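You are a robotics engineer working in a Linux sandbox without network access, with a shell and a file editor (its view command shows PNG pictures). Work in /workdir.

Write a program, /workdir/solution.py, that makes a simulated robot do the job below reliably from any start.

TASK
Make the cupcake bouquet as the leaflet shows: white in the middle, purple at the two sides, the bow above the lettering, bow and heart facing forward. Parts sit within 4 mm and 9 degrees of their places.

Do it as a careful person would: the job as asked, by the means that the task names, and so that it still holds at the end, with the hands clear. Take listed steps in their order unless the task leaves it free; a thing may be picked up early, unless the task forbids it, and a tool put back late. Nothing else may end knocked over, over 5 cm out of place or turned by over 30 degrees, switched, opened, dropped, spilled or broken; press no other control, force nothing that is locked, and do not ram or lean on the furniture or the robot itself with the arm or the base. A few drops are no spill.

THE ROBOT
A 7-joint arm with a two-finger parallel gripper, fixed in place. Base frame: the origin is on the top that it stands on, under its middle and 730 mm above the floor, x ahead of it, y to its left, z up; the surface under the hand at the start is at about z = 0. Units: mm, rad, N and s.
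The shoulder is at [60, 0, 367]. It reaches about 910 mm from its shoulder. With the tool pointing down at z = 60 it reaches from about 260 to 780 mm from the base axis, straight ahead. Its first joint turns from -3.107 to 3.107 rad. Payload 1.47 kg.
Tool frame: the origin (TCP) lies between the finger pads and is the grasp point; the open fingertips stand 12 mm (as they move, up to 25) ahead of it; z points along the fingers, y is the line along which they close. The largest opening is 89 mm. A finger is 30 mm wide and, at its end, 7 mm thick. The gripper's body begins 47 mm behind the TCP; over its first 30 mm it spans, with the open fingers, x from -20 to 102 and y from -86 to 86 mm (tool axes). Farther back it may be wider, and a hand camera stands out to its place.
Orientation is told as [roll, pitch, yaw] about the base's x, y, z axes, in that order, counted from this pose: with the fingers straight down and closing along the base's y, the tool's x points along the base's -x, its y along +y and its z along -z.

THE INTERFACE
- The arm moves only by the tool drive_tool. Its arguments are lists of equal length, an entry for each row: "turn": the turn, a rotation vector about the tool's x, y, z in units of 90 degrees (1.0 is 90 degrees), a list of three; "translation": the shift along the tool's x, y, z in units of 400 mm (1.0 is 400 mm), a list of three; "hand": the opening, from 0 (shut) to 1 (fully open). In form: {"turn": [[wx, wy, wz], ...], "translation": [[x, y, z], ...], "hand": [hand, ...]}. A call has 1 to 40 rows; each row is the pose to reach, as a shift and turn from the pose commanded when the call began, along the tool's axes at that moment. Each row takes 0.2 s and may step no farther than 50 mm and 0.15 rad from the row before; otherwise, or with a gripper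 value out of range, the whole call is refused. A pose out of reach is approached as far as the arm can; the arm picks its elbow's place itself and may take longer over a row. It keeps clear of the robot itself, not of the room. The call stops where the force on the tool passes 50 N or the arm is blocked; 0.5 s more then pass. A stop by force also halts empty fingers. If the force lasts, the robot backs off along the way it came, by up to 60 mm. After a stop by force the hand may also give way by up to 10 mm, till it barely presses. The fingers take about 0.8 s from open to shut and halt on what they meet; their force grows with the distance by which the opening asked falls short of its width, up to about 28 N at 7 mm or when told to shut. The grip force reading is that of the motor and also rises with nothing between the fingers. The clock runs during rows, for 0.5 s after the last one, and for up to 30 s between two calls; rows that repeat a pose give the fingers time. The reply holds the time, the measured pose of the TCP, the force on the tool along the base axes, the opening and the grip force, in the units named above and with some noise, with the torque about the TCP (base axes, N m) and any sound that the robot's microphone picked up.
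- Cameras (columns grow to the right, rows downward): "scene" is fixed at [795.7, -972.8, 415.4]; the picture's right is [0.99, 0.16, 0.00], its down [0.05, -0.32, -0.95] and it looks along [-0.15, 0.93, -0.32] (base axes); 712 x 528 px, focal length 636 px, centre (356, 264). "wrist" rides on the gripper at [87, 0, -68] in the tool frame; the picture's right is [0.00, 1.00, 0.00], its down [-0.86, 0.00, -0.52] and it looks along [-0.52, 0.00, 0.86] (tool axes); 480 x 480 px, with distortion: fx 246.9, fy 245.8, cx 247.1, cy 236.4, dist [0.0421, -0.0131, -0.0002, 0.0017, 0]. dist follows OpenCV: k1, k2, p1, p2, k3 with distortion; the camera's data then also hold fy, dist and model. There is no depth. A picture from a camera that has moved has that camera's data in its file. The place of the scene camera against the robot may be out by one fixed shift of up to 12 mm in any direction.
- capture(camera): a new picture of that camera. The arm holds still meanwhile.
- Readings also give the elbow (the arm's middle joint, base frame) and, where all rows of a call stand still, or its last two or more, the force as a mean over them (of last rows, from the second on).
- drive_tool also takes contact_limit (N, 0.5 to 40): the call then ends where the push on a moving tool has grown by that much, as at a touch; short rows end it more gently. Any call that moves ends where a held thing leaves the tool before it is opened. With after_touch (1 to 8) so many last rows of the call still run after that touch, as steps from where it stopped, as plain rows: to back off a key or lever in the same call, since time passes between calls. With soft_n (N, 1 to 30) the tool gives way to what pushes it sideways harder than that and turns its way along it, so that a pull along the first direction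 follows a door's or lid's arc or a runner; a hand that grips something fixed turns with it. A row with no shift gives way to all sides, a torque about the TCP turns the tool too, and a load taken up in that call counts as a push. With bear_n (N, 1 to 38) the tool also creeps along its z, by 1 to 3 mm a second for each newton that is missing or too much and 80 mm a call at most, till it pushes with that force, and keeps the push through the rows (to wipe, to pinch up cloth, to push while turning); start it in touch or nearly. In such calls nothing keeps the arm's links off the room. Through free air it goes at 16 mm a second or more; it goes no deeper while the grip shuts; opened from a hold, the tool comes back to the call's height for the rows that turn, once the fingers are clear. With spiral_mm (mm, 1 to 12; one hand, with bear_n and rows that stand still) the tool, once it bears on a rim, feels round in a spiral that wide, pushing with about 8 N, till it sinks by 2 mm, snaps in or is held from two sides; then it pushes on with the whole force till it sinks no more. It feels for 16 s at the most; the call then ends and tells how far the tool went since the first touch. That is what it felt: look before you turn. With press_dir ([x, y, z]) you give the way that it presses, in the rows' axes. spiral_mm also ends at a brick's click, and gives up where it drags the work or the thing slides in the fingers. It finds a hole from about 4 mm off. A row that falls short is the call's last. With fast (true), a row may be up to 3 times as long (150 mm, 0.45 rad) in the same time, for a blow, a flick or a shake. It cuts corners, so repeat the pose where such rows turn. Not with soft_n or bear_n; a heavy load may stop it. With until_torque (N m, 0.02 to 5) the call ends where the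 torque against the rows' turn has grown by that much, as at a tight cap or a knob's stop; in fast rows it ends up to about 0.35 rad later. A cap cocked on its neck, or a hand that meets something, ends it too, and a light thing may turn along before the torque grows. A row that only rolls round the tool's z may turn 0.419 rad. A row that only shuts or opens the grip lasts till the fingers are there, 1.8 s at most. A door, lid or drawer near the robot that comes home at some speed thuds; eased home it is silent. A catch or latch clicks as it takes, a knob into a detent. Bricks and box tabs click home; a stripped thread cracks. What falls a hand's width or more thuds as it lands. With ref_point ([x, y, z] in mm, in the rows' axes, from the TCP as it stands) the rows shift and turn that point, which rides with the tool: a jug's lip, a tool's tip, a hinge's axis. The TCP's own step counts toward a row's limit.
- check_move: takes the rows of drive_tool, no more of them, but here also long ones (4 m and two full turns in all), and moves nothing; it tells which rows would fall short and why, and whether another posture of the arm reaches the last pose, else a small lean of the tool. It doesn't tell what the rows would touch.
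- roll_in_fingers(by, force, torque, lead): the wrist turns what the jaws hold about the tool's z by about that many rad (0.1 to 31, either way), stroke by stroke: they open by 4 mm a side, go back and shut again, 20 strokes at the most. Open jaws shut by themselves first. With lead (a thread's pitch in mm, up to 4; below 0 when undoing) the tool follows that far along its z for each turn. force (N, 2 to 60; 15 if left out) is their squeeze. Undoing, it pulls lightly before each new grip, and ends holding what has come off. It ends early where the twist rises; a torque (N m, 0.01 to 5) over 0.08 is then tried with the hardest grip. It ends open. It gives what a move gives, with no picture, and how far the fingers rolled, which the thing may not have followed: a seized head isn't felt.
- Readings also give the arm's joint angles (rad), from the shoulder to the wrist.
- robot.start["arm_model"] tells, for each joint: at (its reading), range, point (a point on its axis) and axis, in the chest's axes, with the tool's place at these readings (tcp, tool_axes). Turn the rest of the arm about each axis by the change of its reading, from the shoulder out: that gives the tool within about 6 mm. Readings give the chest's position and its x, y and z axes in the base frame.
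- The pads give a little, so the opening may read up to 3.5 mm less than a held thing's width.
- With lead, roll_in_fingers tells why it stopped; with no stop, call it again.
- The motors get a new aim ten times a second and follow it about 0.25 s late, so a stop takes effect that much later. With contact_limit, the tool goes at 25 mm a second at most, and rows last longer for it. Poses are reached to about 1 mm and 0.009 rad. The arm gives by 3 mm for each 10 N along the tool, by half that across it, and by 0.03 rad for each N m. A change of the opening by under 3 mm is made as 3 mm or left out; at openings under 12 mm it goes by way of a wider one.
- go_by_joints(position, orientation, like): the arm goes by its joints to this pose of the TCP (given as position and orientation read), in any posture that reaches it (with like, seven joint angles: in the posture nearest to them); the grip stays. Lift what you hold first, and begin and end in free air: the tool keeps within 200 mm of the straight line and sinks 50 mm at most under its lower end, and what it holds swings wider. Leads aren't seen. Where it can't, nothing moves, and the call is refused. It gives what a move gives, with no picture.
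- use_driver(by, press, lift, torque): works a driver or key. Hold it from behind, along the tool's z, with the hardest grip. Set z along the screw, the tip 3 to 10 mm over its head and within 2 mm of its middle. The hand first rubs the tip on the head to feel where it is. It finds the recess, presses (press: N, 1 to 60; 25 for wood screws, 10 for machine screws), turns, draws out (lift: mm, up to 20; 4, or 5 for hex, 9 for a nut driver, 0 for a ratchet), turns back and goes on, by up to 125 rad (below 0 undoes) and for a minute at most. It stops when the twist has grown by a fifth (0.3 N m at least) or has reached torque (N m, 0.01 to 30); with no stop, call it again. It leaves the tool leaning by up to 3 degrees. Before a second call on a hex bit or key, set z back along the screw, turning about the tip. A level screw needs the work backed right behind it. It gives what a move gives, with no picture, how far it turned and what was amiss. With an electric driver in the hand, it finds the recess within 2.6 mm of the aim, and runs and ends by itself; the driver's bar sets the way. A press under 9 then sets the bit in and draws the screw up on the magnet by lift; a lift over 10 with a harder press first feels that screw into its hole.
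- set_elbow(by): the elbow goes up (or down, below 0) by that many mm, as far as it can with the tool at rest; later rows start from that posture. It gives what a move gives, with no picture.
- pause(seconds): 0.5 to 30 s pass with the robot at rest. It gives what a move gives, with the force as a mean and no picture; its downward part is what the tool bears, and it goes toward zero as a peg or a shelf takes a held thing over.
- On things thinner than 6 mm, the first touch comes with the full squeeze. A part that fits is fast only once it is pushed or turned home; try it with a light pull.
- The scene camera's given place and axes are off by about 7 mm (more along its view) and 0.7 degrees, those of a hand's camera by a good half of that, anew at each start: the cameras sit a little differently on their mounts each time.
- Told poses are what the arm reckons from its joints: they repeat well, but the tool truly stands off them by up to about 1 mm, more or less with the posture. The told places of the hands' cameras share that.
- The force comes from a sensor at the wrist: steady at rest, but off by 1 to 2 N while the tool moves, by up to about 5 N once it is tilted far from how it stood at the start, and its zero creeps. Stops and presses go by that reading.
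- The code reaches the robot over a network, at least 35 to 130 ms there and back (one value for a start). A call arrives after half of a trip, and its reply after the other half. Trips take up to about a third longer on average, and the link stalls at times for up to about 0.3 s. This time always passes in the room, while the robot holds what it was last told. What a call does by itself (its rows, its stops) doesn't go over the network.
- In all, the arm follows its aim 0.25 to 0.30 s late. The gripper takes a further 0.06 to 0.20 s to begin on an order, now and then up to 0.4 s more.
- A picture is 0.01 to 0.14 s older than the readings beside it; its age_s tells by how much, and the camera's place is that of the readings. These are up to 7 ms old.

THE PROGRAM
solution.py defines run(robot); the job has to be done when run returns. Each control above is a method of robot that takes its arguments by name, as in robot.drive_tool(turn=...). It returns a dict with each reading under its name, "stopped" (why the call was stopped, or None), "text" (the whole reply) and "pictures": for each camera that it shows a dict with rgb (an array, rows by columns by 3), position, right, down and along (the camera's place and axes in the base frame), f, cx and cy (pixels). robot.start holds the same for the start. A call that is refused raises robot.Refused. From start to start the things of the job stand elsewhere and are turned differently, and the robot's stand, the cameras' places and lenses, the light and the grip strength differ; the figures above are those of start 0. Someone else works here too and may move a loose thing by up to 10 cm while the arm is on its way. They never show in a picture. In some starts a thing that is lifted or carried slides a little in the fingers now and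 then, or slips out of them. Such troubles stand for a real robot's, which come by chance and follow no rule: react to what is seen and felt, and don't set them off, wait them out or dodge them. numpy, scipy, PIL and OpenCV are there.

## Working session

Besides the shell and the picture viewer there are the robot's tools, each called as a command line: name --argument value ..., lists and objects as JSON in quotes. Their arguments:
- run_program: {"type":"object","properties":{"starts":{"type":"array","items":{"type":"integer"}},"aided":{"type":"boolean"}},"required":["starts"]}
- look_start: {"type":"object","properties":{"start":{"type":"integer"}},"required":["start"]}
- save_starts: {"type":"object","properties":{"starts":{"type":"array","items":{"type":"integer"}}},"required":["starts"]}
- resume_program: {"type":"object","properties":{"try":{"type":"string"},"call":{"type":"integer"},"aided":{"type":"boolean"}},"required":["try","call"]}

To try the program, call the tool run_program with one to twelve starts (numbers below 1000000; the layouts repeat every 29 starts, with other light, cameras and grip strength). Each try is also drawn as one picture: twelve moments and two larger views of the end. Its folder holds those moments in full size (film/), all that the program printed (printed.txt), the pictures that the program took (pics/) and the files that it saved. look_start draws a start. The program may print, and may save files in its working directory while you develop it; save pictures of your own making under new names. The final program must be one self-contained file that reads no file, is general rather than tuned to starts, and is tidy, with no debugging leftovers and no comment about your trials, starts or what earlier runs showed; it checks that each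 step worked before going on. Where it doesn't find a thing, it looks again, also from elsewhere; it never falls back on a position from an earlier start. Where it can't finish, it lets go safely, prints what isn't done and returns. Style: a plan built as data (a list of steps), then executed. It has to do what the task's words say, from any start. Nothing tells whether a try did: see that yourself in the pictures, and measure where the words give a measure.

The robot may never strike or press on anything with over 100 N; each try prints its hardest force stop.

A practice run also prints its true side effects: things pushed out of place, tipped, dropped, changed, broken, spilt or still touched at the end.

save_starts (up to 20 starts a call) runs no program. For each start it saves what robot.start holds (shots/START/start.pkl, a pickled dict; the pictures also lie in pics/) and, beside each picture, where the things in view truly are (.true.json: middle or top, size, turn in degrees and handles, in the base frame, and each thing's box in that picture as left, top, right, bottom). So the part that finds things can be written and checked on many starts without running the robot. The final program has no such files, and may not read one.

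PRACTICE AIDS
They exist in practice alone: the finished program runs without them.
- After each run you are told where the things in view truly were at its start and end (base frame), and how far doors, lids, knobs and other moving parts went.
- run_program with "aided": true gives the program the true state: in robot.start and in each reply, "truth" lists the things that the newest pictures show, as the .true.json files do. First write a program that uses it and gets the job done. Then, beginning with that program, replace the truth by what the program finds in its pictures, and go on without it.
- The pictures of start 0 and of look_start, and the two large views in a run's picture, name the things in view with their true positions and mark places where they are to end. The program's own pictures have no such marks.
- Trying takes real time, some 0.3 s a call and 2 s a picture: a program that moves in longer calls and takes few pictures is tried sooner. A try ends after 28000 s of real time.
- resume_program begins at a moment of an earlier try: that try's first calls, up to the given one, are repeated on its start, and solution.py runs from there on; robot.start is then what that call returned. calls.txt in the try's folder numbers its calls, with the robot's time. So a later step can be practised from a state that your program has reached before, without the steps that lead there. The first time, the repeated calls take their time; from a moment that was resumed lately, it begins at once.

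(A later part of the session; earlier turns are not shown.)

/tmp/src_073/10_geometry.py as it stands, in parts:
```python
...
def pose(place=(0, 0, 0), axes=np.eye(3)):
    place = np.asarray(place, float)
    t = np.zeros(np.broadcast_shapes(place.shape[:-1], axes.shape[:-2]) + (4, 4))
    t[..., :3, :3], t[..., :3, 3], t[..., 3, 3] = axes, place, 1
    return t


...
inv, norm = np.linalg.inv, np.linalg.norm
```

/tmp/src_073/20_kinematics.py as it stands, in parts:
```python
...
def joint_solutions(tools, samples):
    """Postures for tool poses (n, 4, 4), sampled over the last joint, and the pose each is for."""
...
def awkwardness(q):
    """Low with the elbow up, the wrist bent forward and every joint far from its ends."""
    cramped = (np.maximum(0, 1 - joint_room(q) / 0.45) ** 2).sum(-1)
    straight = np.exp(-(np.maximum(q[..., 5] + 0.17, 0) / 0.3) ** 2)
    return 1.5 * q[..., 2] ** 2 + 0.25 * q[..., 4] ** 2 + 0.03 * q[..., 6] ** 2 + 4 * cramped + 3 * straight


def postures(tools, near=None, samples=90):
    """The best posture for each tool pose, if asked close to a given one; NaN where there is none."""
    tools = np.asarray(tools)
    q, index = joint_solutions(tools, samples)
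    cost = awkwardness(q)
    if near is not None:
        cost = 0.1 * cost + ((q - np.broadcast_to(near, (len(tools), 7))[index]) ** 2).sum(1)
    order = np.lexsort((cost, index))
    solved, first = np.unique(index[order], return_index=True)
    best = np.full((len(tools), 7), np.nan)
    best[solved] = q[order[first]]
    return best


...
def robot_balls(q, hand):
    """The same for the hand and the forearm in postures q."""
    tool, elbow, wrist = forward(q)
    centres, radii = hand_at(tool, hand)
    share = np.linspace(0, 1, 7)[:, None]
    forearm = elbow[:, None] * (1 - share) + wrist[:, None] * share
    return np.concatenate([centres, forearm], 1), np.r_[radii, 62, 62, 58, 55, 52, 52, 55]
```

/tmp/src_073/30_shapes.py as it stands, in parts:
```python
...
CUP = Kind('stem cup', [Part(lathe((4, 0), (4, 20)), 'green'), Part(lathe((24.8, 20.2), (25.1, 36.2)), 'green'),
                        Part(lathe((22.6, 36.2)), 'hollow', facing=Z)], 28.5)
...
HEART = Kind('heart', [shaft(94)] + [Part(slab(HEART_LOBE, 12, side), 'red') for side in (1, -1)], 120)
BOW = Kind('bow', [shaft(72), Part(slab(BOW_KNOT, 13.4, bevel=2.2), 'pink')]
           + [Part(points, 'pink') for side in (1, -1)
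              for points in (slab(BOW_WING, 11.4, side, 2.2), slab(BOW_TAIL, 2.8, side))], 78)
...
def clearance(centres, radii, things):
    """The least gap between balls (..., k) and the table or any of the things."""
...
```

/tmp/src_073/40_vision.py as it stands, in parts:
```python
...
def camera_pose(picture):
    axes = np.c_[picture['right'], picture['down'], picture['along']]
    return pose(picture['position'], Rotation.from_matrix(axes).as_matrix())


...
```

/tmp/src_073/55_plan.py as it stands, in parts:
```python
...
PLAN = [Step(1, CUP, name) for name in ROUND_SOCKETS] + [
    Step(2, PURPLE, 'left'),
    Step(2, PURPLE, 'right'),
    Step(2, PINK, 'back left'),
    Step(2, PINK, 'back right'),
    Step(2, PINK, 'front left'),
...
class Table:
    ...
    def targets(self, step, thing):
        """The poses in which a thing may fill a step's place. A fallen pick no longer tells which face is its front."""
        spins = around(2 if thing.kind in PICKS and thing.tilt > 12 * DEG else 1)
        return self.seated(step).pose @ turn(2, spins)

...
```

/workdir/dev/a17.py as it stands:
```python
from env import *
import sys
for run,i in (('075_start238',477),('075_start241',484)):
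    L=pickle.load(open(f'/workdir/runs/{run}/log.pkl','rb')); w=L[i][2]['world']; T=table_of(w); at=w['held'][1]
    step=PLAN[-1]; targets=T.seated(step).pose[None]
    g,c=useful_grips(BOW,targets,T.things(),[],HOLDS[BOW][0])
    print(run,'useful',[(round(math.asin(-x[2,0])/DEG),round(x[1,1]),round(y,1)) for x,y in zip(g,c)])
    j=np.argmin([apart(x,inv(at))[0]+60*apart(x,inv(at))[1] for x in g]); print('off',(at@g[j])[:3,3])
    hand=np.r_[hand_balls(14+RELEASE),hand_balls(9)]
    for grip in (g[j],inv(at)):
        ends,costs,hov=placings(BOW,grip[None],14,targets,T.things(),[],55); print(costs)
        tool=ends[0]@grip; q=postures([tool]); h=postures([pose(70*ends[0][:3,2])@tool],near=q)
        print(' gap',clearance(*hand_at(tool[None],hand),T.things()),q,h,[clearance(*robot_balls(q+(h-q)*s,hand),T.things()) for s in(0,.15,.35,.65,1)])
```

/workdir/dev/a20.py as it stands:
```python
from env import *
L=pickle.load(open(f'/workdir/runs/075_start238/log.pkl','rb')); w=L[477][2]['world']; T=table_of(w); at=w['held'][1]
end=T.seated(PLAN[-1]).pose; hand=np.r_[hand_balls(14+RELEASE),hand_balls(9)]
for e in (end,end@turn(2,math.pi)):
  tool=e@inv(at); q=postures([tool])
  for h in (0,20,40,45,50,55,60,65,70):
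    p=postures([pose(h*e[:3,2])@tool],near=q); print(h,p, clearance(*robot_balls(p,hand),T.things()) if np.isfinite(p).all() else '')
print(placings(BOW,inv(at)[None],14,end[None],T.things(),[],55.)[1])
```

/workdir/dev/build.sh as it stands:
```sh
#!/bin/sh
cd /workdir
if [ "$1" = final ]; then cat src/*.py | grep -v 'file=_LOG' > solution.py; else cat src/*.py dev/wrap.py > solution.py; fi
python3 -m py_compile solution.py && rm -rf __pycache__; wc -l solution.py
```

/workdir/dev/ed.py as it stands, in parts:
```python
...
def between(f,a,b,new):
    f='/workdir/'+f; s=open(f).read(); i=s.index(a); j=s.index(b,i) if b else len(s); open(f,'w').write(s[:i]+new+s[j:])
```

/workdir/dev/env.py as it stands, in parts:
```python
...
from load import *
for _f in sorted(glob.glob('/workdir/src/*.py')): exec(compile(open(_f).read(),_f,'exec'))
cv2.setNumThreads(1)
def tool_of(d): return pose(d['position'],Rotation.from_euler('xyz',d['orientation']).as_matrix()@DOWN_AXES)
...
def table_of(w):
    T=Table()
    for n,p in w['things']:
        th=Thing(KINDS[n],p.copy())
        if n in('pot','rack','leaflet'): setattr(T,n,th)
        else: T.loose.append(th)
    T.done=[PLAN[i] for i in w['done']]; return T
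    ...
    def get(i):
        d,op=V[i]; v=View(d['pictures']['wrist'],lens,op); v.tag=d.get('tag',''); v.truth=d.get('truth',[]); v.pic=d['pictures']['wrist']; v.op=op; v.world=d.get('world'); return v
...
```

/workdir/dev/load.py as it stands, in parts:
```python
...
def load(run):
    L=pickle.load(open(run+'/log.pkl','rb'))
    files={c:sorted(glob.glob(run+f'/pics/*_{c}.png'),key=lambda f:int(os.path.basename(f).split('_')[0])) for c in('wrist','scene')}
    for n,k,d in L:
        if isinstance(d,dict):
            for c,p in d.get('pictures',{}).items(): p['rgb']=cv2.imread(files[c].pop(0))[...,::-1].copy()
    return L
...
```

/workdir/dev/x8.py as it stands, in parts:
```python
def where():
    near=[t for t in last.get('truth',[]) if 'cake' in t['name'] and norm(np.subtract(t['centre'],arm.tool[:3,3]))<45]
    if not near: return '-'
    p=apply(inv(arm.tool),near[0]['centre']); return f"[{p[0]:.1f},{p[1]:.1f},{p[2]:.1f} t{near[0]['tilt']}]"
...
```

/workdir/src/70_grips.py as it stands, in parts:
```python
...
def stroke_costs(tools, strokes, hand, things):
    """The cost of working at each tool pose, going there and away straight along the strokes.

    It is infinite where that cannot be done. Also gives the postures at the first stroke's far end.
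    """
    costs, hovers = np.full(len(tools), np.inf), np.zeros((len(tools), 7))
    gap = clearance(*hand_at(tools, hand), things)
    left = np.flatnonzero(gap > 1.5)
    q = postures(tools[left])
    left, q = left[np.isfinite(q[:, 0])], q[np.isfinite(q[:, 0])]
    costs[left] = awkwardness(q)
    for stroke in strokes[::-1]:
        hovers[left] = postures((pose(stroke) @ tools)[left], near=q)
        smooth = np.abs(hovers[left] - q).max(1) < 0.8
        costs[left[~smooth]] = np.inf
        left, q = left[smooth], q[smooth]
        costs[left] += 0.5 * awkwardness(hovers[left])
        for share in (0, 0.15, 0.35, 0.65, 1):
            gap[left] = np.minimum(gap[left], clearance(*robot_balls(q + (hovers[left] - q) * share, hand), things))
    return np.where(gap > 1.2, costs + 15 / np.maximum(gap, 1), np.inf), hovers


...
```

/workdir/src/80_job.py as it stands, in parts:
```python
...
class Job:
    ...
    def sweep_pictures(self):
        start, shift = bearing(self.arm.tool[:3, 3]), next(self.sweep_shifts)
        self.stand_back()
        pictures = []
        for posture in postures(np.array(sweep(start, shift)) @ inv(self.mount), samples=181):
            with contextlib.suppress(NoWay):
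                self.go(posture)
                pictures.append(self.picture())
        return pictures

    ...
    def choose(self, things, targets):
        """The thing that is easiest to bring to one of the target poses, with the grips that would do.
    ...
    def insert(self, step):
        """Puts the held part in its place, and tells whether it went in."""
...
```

```bash
cd /workdir; cat > /tmp/e4.py <<'EOF'
import sys; sys.path.insert(0,'dev'); import ed
ed.sub('src/20_kinematics.py',"def postures(tools, near=None, samples=90):","def postures(tools, near=None):",
"    q, index = joint_solutions(tools, samples)\n","    q, index = joint_solutions(tools, np.clip(60000 // (len(tools) + 1), 90, 1200))\n")
ed.sub('src/80_job.py',"@ inv(self.mount), samples=181)","@ inv(self.mount))")
EOF
python3 /tmp/e4.py; grep -n "samples" src/*; cd dev; time python3 a20.py;  sed -i 's/,\[\],55)/,[])/' a17.py; time python3 a17.py | sed 's/np.float[0-9]*//g; s/array//g' | head -7
```

```text
src/20_kinematics.py:27:def joint_solutions(tools, samples):
src/20_kinematics.py:29:    index = np.repeat(np.arange(len(tools)), samples)
src/20_kinematics.py:30:    q7 = np.tile(np.linspace(-2.95, 2.95, samples), len(tools))
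0 [[-0.8  -0.08  0.11  2.99  1.78  0.91 -0.53]] [3.36]
20 [[-0.74 -0.23  0.04  3.06  1.72  0.9  -0.44]] [-11.71]
40 [[-2.47  1.07  1.46  2.79  2.73 -0.22 -2.02]] [45.]
45 [[-2.49  1.05  1.45  2.79  2.82 -0.23 -2.11]] [43.07]
50 [[-2.51  1.03  1.43  2.79  2.91 -0.24 -2.23]] [40.46]
55 [[-1.3   0.36  0.    3.03 -1.62 -0.93  2.03]] [13.51]
60 [[-1.28  0.33 -0.03  3.04 -1.64 -0.94  2.05]] [11.86]
65 [[-1.24  0.31 -0.08  3.05 -1.66 -0.96  2.07]] [9.48]
70 [[-1.29  0.28 -0.04  3.05 -1.7  -0.94  2.09]] [6.99]
0 [[ 0.44  0.22 -0.01  2.57 -0.97  1.14  0.46]] [15.86]
20 [[ 0.45  0.15  0.02  2.6  -0.93  1.18  0.44]] [30.07]
40 [[ 0.53  0.08 -0.03  2.63 -0.88  1.22  0.41]] [45.]
45 [[ 0.49  0.06  0.02  2.63 -0.87  1.23  0.4 ]] [45.]
50 [[ 0.42  0.04  0.1   2.64 -0.86  1.24  0.4 ]] [45.]
55 [[ 0.6   0.03 -0.06  2.64 -0.85  1.25  0.39]] [45.]
60 [[ 0.39  0.01  0.15  2.65 -0.84  1.26  0.38]] [45.]
65 [[ 0.92 -0.01 -0.36  2.65 -0.83  1.28  0.38]] [45.]
70 [[ 0.47 -0.03  0.1   2.66 -0.81  1.29  0.37]] [45.]
[[  inf 31.28]]
075_start238 useful [(75, 1, (7.2)), (60, 1, (4.5)), (45, 1, (3.1)), (30, 1, (5.8)), (-15, 1, (52.4)), (-30, 1, (50.4)), (-45, 1, (49.0)), (-60, 1, (50.1)), (-75, 1, (23.0)), (75, -1, (7.7)), (60, -1, (34.5)), (45, -1, (33.1)), (30, -1, (35.8)), (-15, -1, (22.4)), (-30, -1, (20.4)), (-45, -1, (19.0)), (-60, -1, (20.1)), (-75, -1, (22.7)), (75, 1, (9.5)), (60, 1, (7.0)), (45, 1, (5.5)), (30, 1, (5.1)), (-30, 1, (52.9)), (-45, 1, (51.2)), (-60, 1, (52.6)), (-75, 1, (25.3)), (75, -1, (10.0)), (60, -1, (37.0)), (45, -1, (35.5)), (30, -1, (35.1)), (-30, -1, (22.9)), (-45, -1, (21.2)), (-60, -1, (22.6)), (-75, -1, (25.1))]
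off [0.57 0.   0.12]
[[  inf 31.33]]
 gap [15.29] [[-0.64 -0.08 -0.06  2.99  1.78  0.9  -0.54]] [[-1.22  0.28 -0.11  3.05 -1.69 -0.96  2.09]] [([4.08]), ([4.39]), ([3.9]), ([6.96]), ([7.28])]
[[  inf 31.28]]
 gap [15.86] [[-0.8  -0.08  0.11  2.99  1.78  0.91 -0.53]] [[-1.29  0.28 -0.04  3.05 -1.7  -0.94  2.09]] [([3.36]), ([3.72]), ([3.29]), ([6.4]), ([6.99])]
075_start241 useful [(75, 1, (7.8)), (60, 1, (4.9)), (45, 1, (3.2)), (30, 1, (2.1)), (15, 1, (1.5)), (0, 1, (1.3)), (-15, 1, (16.5)), (-30, 1, (47.0)), (-45, 1, (48.2)), (-60, 1, (50.0)), (-75, 1, (53.0)), (75, -1, (37.8)), (60, -1, (34.9)), (45, -1, (33.2)), (30, -1, (32.1)), (15, -1, (1.3)), (0, -1, (1.2)), (-15, -1, (16.4)), (-30, -1, (17.0)), (-45, -1, (18.2)), (-60, -1, (20.0)), (-75, -1, (23.0)), (75, 1, (10.2)), (60, 1, (7.4)), (45, 1, (5.6)), (30, 1, (4.4)), (15, 1, (3.8)), (0, 1, (3.5)), (-15, 1, (18.7)), (-30, 1, (49.4)), (-45, 1, (50.6)), (-60, 1, (52.5)), (-75, 1, (55.3)), (75, -1, (40.2)), (60, -1, (37.4)), (45, -1, (35.6)), (30, -1, (34.4)), (15, -1, (3.6)), (0, -1, (3.4)), (-15, -1, (18.7)), (-30, -1, (19.4)), (-45, -1, (20.6)), (-60, -1, (22.5)), (-75, -1, (25.3))]
real	0m0.668s
user	0m0.577s
sys	0m0.067s

real	0m1.623s
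user	0m1.315s
sys	0m0.165s
```

```bash
cd /workdir; cat > /tmp/e5.py <<'EOF'
import sys; sys.path.insert(0,'dev'); import ed
ed.between('src/70_grips.py',"    costs[left] = awkwardness(q)\n","    return np.where(gap > 1.2","""    for stroke in strokes:
        far = postures((pose(stroke) @ tools)[left], near=q)
        if stroke is strokes[0]:
            unlike = np.abs(far - q).max(1) > 0.8  # then the arm may do the whole stroke as it stands at the far end
            q[unlike] = postures(tools[left[unlike]], near=far[unlike])
            costs[left], hovers[left] = awkwardness(q), far
        smooth = np.abs(far - q).max(1) < 0.8
        costs[left] += np.where(smooth, 0.5 * awkwardness(far), np.inf)
        left, q, far = left[smooth], q[smooth], far[smooth]
        for share in (0, 0.15, 0.35, 0.65, 1):
            gap[left] = np.minimum(gap[left], clearance(*robot_balls(q + (far - q) * share, hand), things))
""")
EOF
python3 /tmp/e5.py; sed -n 76,100p src/70_grips.py; cd dev;  python3 a20.py | tail -1; time python3 a17.py | sed 's/np.float[0-9]*//g; s/array//g' | grep -v gap
```

```text
def stroke_costs(tools, strokes, hand, things):
    """The cost of working at each tool pose, going there and away straight along the strokes.

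    It is infinite where that cannot be done. Also gives the postures at the first stroke's far end.
    """
    costs, hovers = np.full(len(tools), np.inf), np.zeros((len(tools), 7))
    gap = clearance(*hand_at(tools, hand), things)
    left = np.flatnonzero(gap > 1.5)
    q = postures(tools[left])
    left, q = left[np.isfinite(q[:, 0])], q[np.isfinite(q[:, 0])]
    for stroke in strokes:
        far = postures((pose(stroke) @ tools)[left], near=q)
        if stroke is strokes[0]:
            unlike = np.abs(far - q).max(1) > 0.8  # then the arm may do the whole stroke as it stands at the far end
            q[unlike] = postures(tools[left[unlike]], near=far[unlike])
            costs[left], hovers[left] = awkwardness(q), far
        smooth = np.abs(far - q).max(1) < 0.8
        costs[left] += np.where(smooth, 0.5 * awkwardness(far), np.inf)
        left, q, far = left[smooth], q[smooth], far[smooth]
        for share in (0, 0.15, 0.35, 0.65, 1):
            gap[left] = np.minimum(gap[left], clearance(*robot_balls(q + (far - q) * share, hand), things))
    return np.where(gap > 1.2, costs + 15 / np.maximum(gap, 1), np.inf), hovers


def distrust(tools, failed):
[[ 8.47 31.28]]
075_start238 useful [(75, 1, (7.2)), (60, 1, (4.5)), (45, 1, (3.1)), (30, 1, (5.8)), (15, 1, (15.2)), (-15, 1, (52.4)), (-30, 1, (50.4)), (-45, 1, (26.4)), (-60, 1, (50.1)), (-75, 1, (23.0)), (75, -1, (7.7)), (60, -1, (34.5)), (45, -1, (11.5)), (30, -1, (35.8)), (15, -1, (45.2)), (-15, -1, (22.4)), (-30, -1, (20.4)), (-45, -1, (19.0)), (-60, -1, (20.1)), (-75, -1, (22.7)), (75, 1, (9.5)), (60, 1, (7.0)), (45, 1, (5.5)), (30, 1, (5.1)), (15, 1, (17.3)), (-15, 1, (62.3)), (-30, 1, (52.9)), (-45, 1, (28.5)), (-60, 1, (52.6)), (-75, 1, (25.3)), (75, -1, (10.0)), (60, -1, (37.0)), (45, -1, (13.7)), (30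, -1, (35.1)), (15, -1, (47.3)), (-15, -1, (32.3)), (-30, -1, (22.9)), (-45, -1, (21.2)), (-60, -1, (22.6)), (-75, -1, (25.1))]
off [0.57 0.   0.12]
[[ 9.67 31.33]]
[[ 9.69 31.28]]
075_start241 useful [(75, 1, (7.8)), (60, 1, (4.9)), (45, 1, (3.2)), (30, 1, (2.1)), (15, 1, (1.5)), (0, 1, (1.3)), (-15, 1, (16.5)), (-30, 1, (47.0)), (-45, 1, (48.2)), (-60, 1, (50.0)), (-75, 1, (53.0)), (75, -1, (37.8)), (60, -1, (34.9)), (45, -1, (33.2)), (30, -1, (32.1)), (15, -1, (1.3)), (0, -1, (1.2)), (-15, -1, (16.4)), (-30, -1, (17.0)), (-45, -1, (18.2)), (-60, -1, (20.0)), (-75, -1, (23.0)), (75, 1, (10.2)), (60, 1, (7.4)), (45, 1, (5.6)), (30, 1, (4.4)), (15, 1, (3.8)), (0, 1, (3.5)), (-15, 1, (18.7)), (-30, 1, (49.4)), (-45, 1, (50.6)), (-60, 1, (52.5)), (-75, 1, (55.3)), (75, -1, (40.2)), (60, -1, (37.4)), (45, -1, (35.6)), (30, -1, (34.4)), (15, -1, (3.6)), (0, -1, (3.4)), (-15, -1, (18.7)), (-30, -1, (19.4)), (-45, -1, (20.6)), (-60, -1, (22.5)), (-75, -1, (25.3))]
off [1.23 0.   0.19]
[[ 1.33 31.22]]
[[ 1.41 31.29]]
real	0m1.159s
user	0m1.031s
sys	0m0.131s
```

```bash
cd /workdir; cat > /tmp/e6.py <<'EOF'
import sys; sys.path.insert(0,'dev'); import ed
ed.sub('src/70_grips.py',"""        costs[left] += np.where(smooth, 0.5 * awkwardness(far), np.inf)
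        left, q, far = left[smooth], q[smooth], far[smooth]
""","""        costs[left[~smooth]] = np.inf
        left, q, far = left[smooth], q[smooth], far[smooth]
        costs[left] += 0.5 * awkwardness(far)
""")
EOF
python3 /tmp/e6.py; cd dev; cat > a21.py <<'EOF'
from env import *
seen=set()
class FakeJob(Job):
    def __init__(s,T,mount): s.table=T; s.mount=mount; s.failed=[]
for run in sorted(glob.glob('/workdir/runs/0[5-7]*'))[::-1]:
    lay=int(run.split('start')[1])%29
    if lay in seen or not os.path.exists(run+'/log.pkl') or run.split('/')[-1][:3]<'053': continue
    L=pickle.load(open(run+'/log.pkl','rb')); d=L[0][2]
    W=[d['world'] for n,k,d in L if isinstance(d,dict) and 'world' in d]
    if not any(len(w['done'])==16 for w in W) or 'wrist' not in d.get('pictures',{}) or not any(len(w['done'])==0 for w in W): continue
    seen.add(lay); mount=inv(tool_of(d))@camera_pose(d['pictures']['wrist']); out=[]
    for n,kind in ((0,CUP),(7,PURPLE),(14,HEART),(15,BOW)):
        w=[w for w in W if len(w['done'])==n and not w['held'] and w['things']][0]; T=table_of(w); J=FakeJob(T,mount)
        th=[t for t in T.loose if t.kind is kind]; t0=time.time()
        if not th: continue
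        c=J.choose(th,T.targets(PLAN[n],th[0])); out.append(f'{c.cost:.0f}({time.time()-t0:.1f}s)')
    print(lay,*out,end=' | ')
EOF
time python3 a21.py; sed 's#/workdir/src/#/tmp/src_073/#' env.py > env_old.py; sed 's/from env /from env_old /' a21.py > /workdir/dev/a21o.py; echo; time python3 a21o.py
```

```text
9 2(2.4s) 6(1.6s) 2(0.5s) 2(0.4s) | 6 2(2.8s) 5(1.6s) 2(0.3s) 13(1.4s) | 2 2(2.2s) 6(1.7s) 5(0.4s) 3(0.3s) | 20 2(2.5s) 5(1.3s) 5(0.3s) 6(0.3s) | 11 2(2.5s) 5(1.6s) 2(0.3s) 5(0.4s) | 1 2(2.9s) 6(1.6s) 2(0.4s) 2(0.5s) | 0 2(4.0s) 5(1.3s) 1(0.5s) 2(0.4s) | 28 2(2.9s) 6(1.6s) 1(0.4s) 2(0.4s) | 27 3(3.4s) 4(0.9s) 1(0.4s) 2(0.4s) | 26 2(2.7s) 5(1.6s) 3(0.4s) 5(0.3s) | 25 2(3.6s) 4(1.4s) 1(0.4s) 3(0.5s) | 24 3(2.9s) 5(1.7s) 2(0.4s) 4(0.5s) | 23 2(2.8s) 5(1.6s) 5(1.5s) 2(0.3s) | 22 2(2.9s) 10(1.5s) 2(0.4s) 2(0.4s) | 21 2(2.4s) 5(1.6s) 2(0.4s) 4(0.7s) | 14 2(2.5s) 5(1.2s) 2(0.3s) 7(1.1s) | 10 2(2.3s) 5(1.5s) 6(0.3s) 4(0.3s) | 4 2(2.7s) 7(2.2s) 4(0.4s) 4(0.4s) | 18 2(2.1s) 6(1.7s) 2(0.3s) 2(0.3s) | 15 2(3.3s) 5(1.6s) 1(0.4s) 3(0.4s) | 12 2(2.7s) 6(1.6s) 1(0.3s) 2(0.3s) | 8 2(3.0s) 5(1.9s) 1(0.4s) 2(0.3s) | 7 4(2.9s) 4(1.4s) 3(0.4s) 2(0.4s) | 5 7(2.7s) 6(1.5s) 2(0.3s) 2(0.3s) | 3 2(2.6s) 5(1.6s) 2(0.3s) 4(0.4s) | 19 2(2.8s) 5(1.6s) 2(0.3s) 3(0.4s) | 17 2(3.3s) 4(0.7s) 1(0.3s) 2(0.5s) | 16 6(2.8s) 6(1.4s) 2(0.3s) 2(0.3s) | 13 2(2.4s) 6(1.5s) 2(0.3s) 2(0.2s) | 
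9 2(1.6s) 6(0.8s) 2(0.2s) 2(0.1s) | 6 2(1.9s) 5(1.0s) 2(0.1s) 16(0.6s) | 2 2(1.3s) 6(0.7s) 5(0.1s) 3(0.1s) | 20 2(1.3s) 5(0.7s) 5(0.1s) 6(0.1s) | 11 2(1.1s) 5(0.8s) 2(0.1s) 6(0.1s) | 1 2(1.6s) 6(0.8s) 2(0.1s) 4(0.1s) | 0 2(1.4s) 5(0.7s) 1(0.1s) 3(0.1s) | 28 2(1.4s) 6(0.8s) 1(0.1s) 2(0.1s) | 27 3(1.3s) 4(0.6s) 2(0.1s) 2(0.1s) | 26 2(1.5s) 6(0.8s) 4(0.1s) 5(0.1s) | 25 2(1.3s) 4(0.7s) 2(0.1s) 3(0.1s) | 24 3(1.2s) 5(0.8s) 2(0.1s) 5(0.1s) | 23 2(1.3s) 5(1.3s) 6(1.0s) 2(0.2s) | 22 2(1.6s) 10(0.8s) 2(0.1s) 2(0.1s) | 21 2(1.3s) 5(0.7s) 2(0.1s) 6(0.1s) | 14 2(1.2s) 5(0.7s) 3(0.1s) 7(0.6s) | 10 2(1.2s) 5(0.8s) 6(0.1s) 8(0.5s) | 4 2(1.2s) 7(0.9s) 3(0.1s) 5(0.1s) | 18 2(1.1s) 6(0.7s) 2(0.1s) 2(0.1s) | 15 2(1.3s) 6(0.8s) 1(0.2s) 4(0.1s) | 12 2(1.5s) 6(0.8s) 2(0.1s) 2(0.1s) | 8 2(1.5s) 5(0.9s) 1(0.2s) 2(0.1s) | 7 4(1.4s) 4(0.7s) 3(0.1s) 3(0.1s) | 5 7(1.4s) 6(0.7s) 2(0.1s) 5(0.1s) | 3 2(1.2s) 5(0.7s) 3(0.1s) 7(0.2s) | 19 2(1.3s) 5(0.7s) 2(0.1s) 5(0.1s) | 17 2(1.3s) 4(0.6s) 1(0.1s) 2(0.1s) | 16 6(1.3s) 6(0.8s) 3(0.1s) 2(0.1s) | 13 2(1.2s) 6(0.8s) 2(0.1s) 2(0.1s) | 
real	2m30.409s
user	2m20.428s
sys	0m9.192s

real	1m12.235s
user	1m8.333s
sys	0m3.700s
```

```bash
cd /workdir; dev/build.sh
```

```text
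2147 solution.py
```

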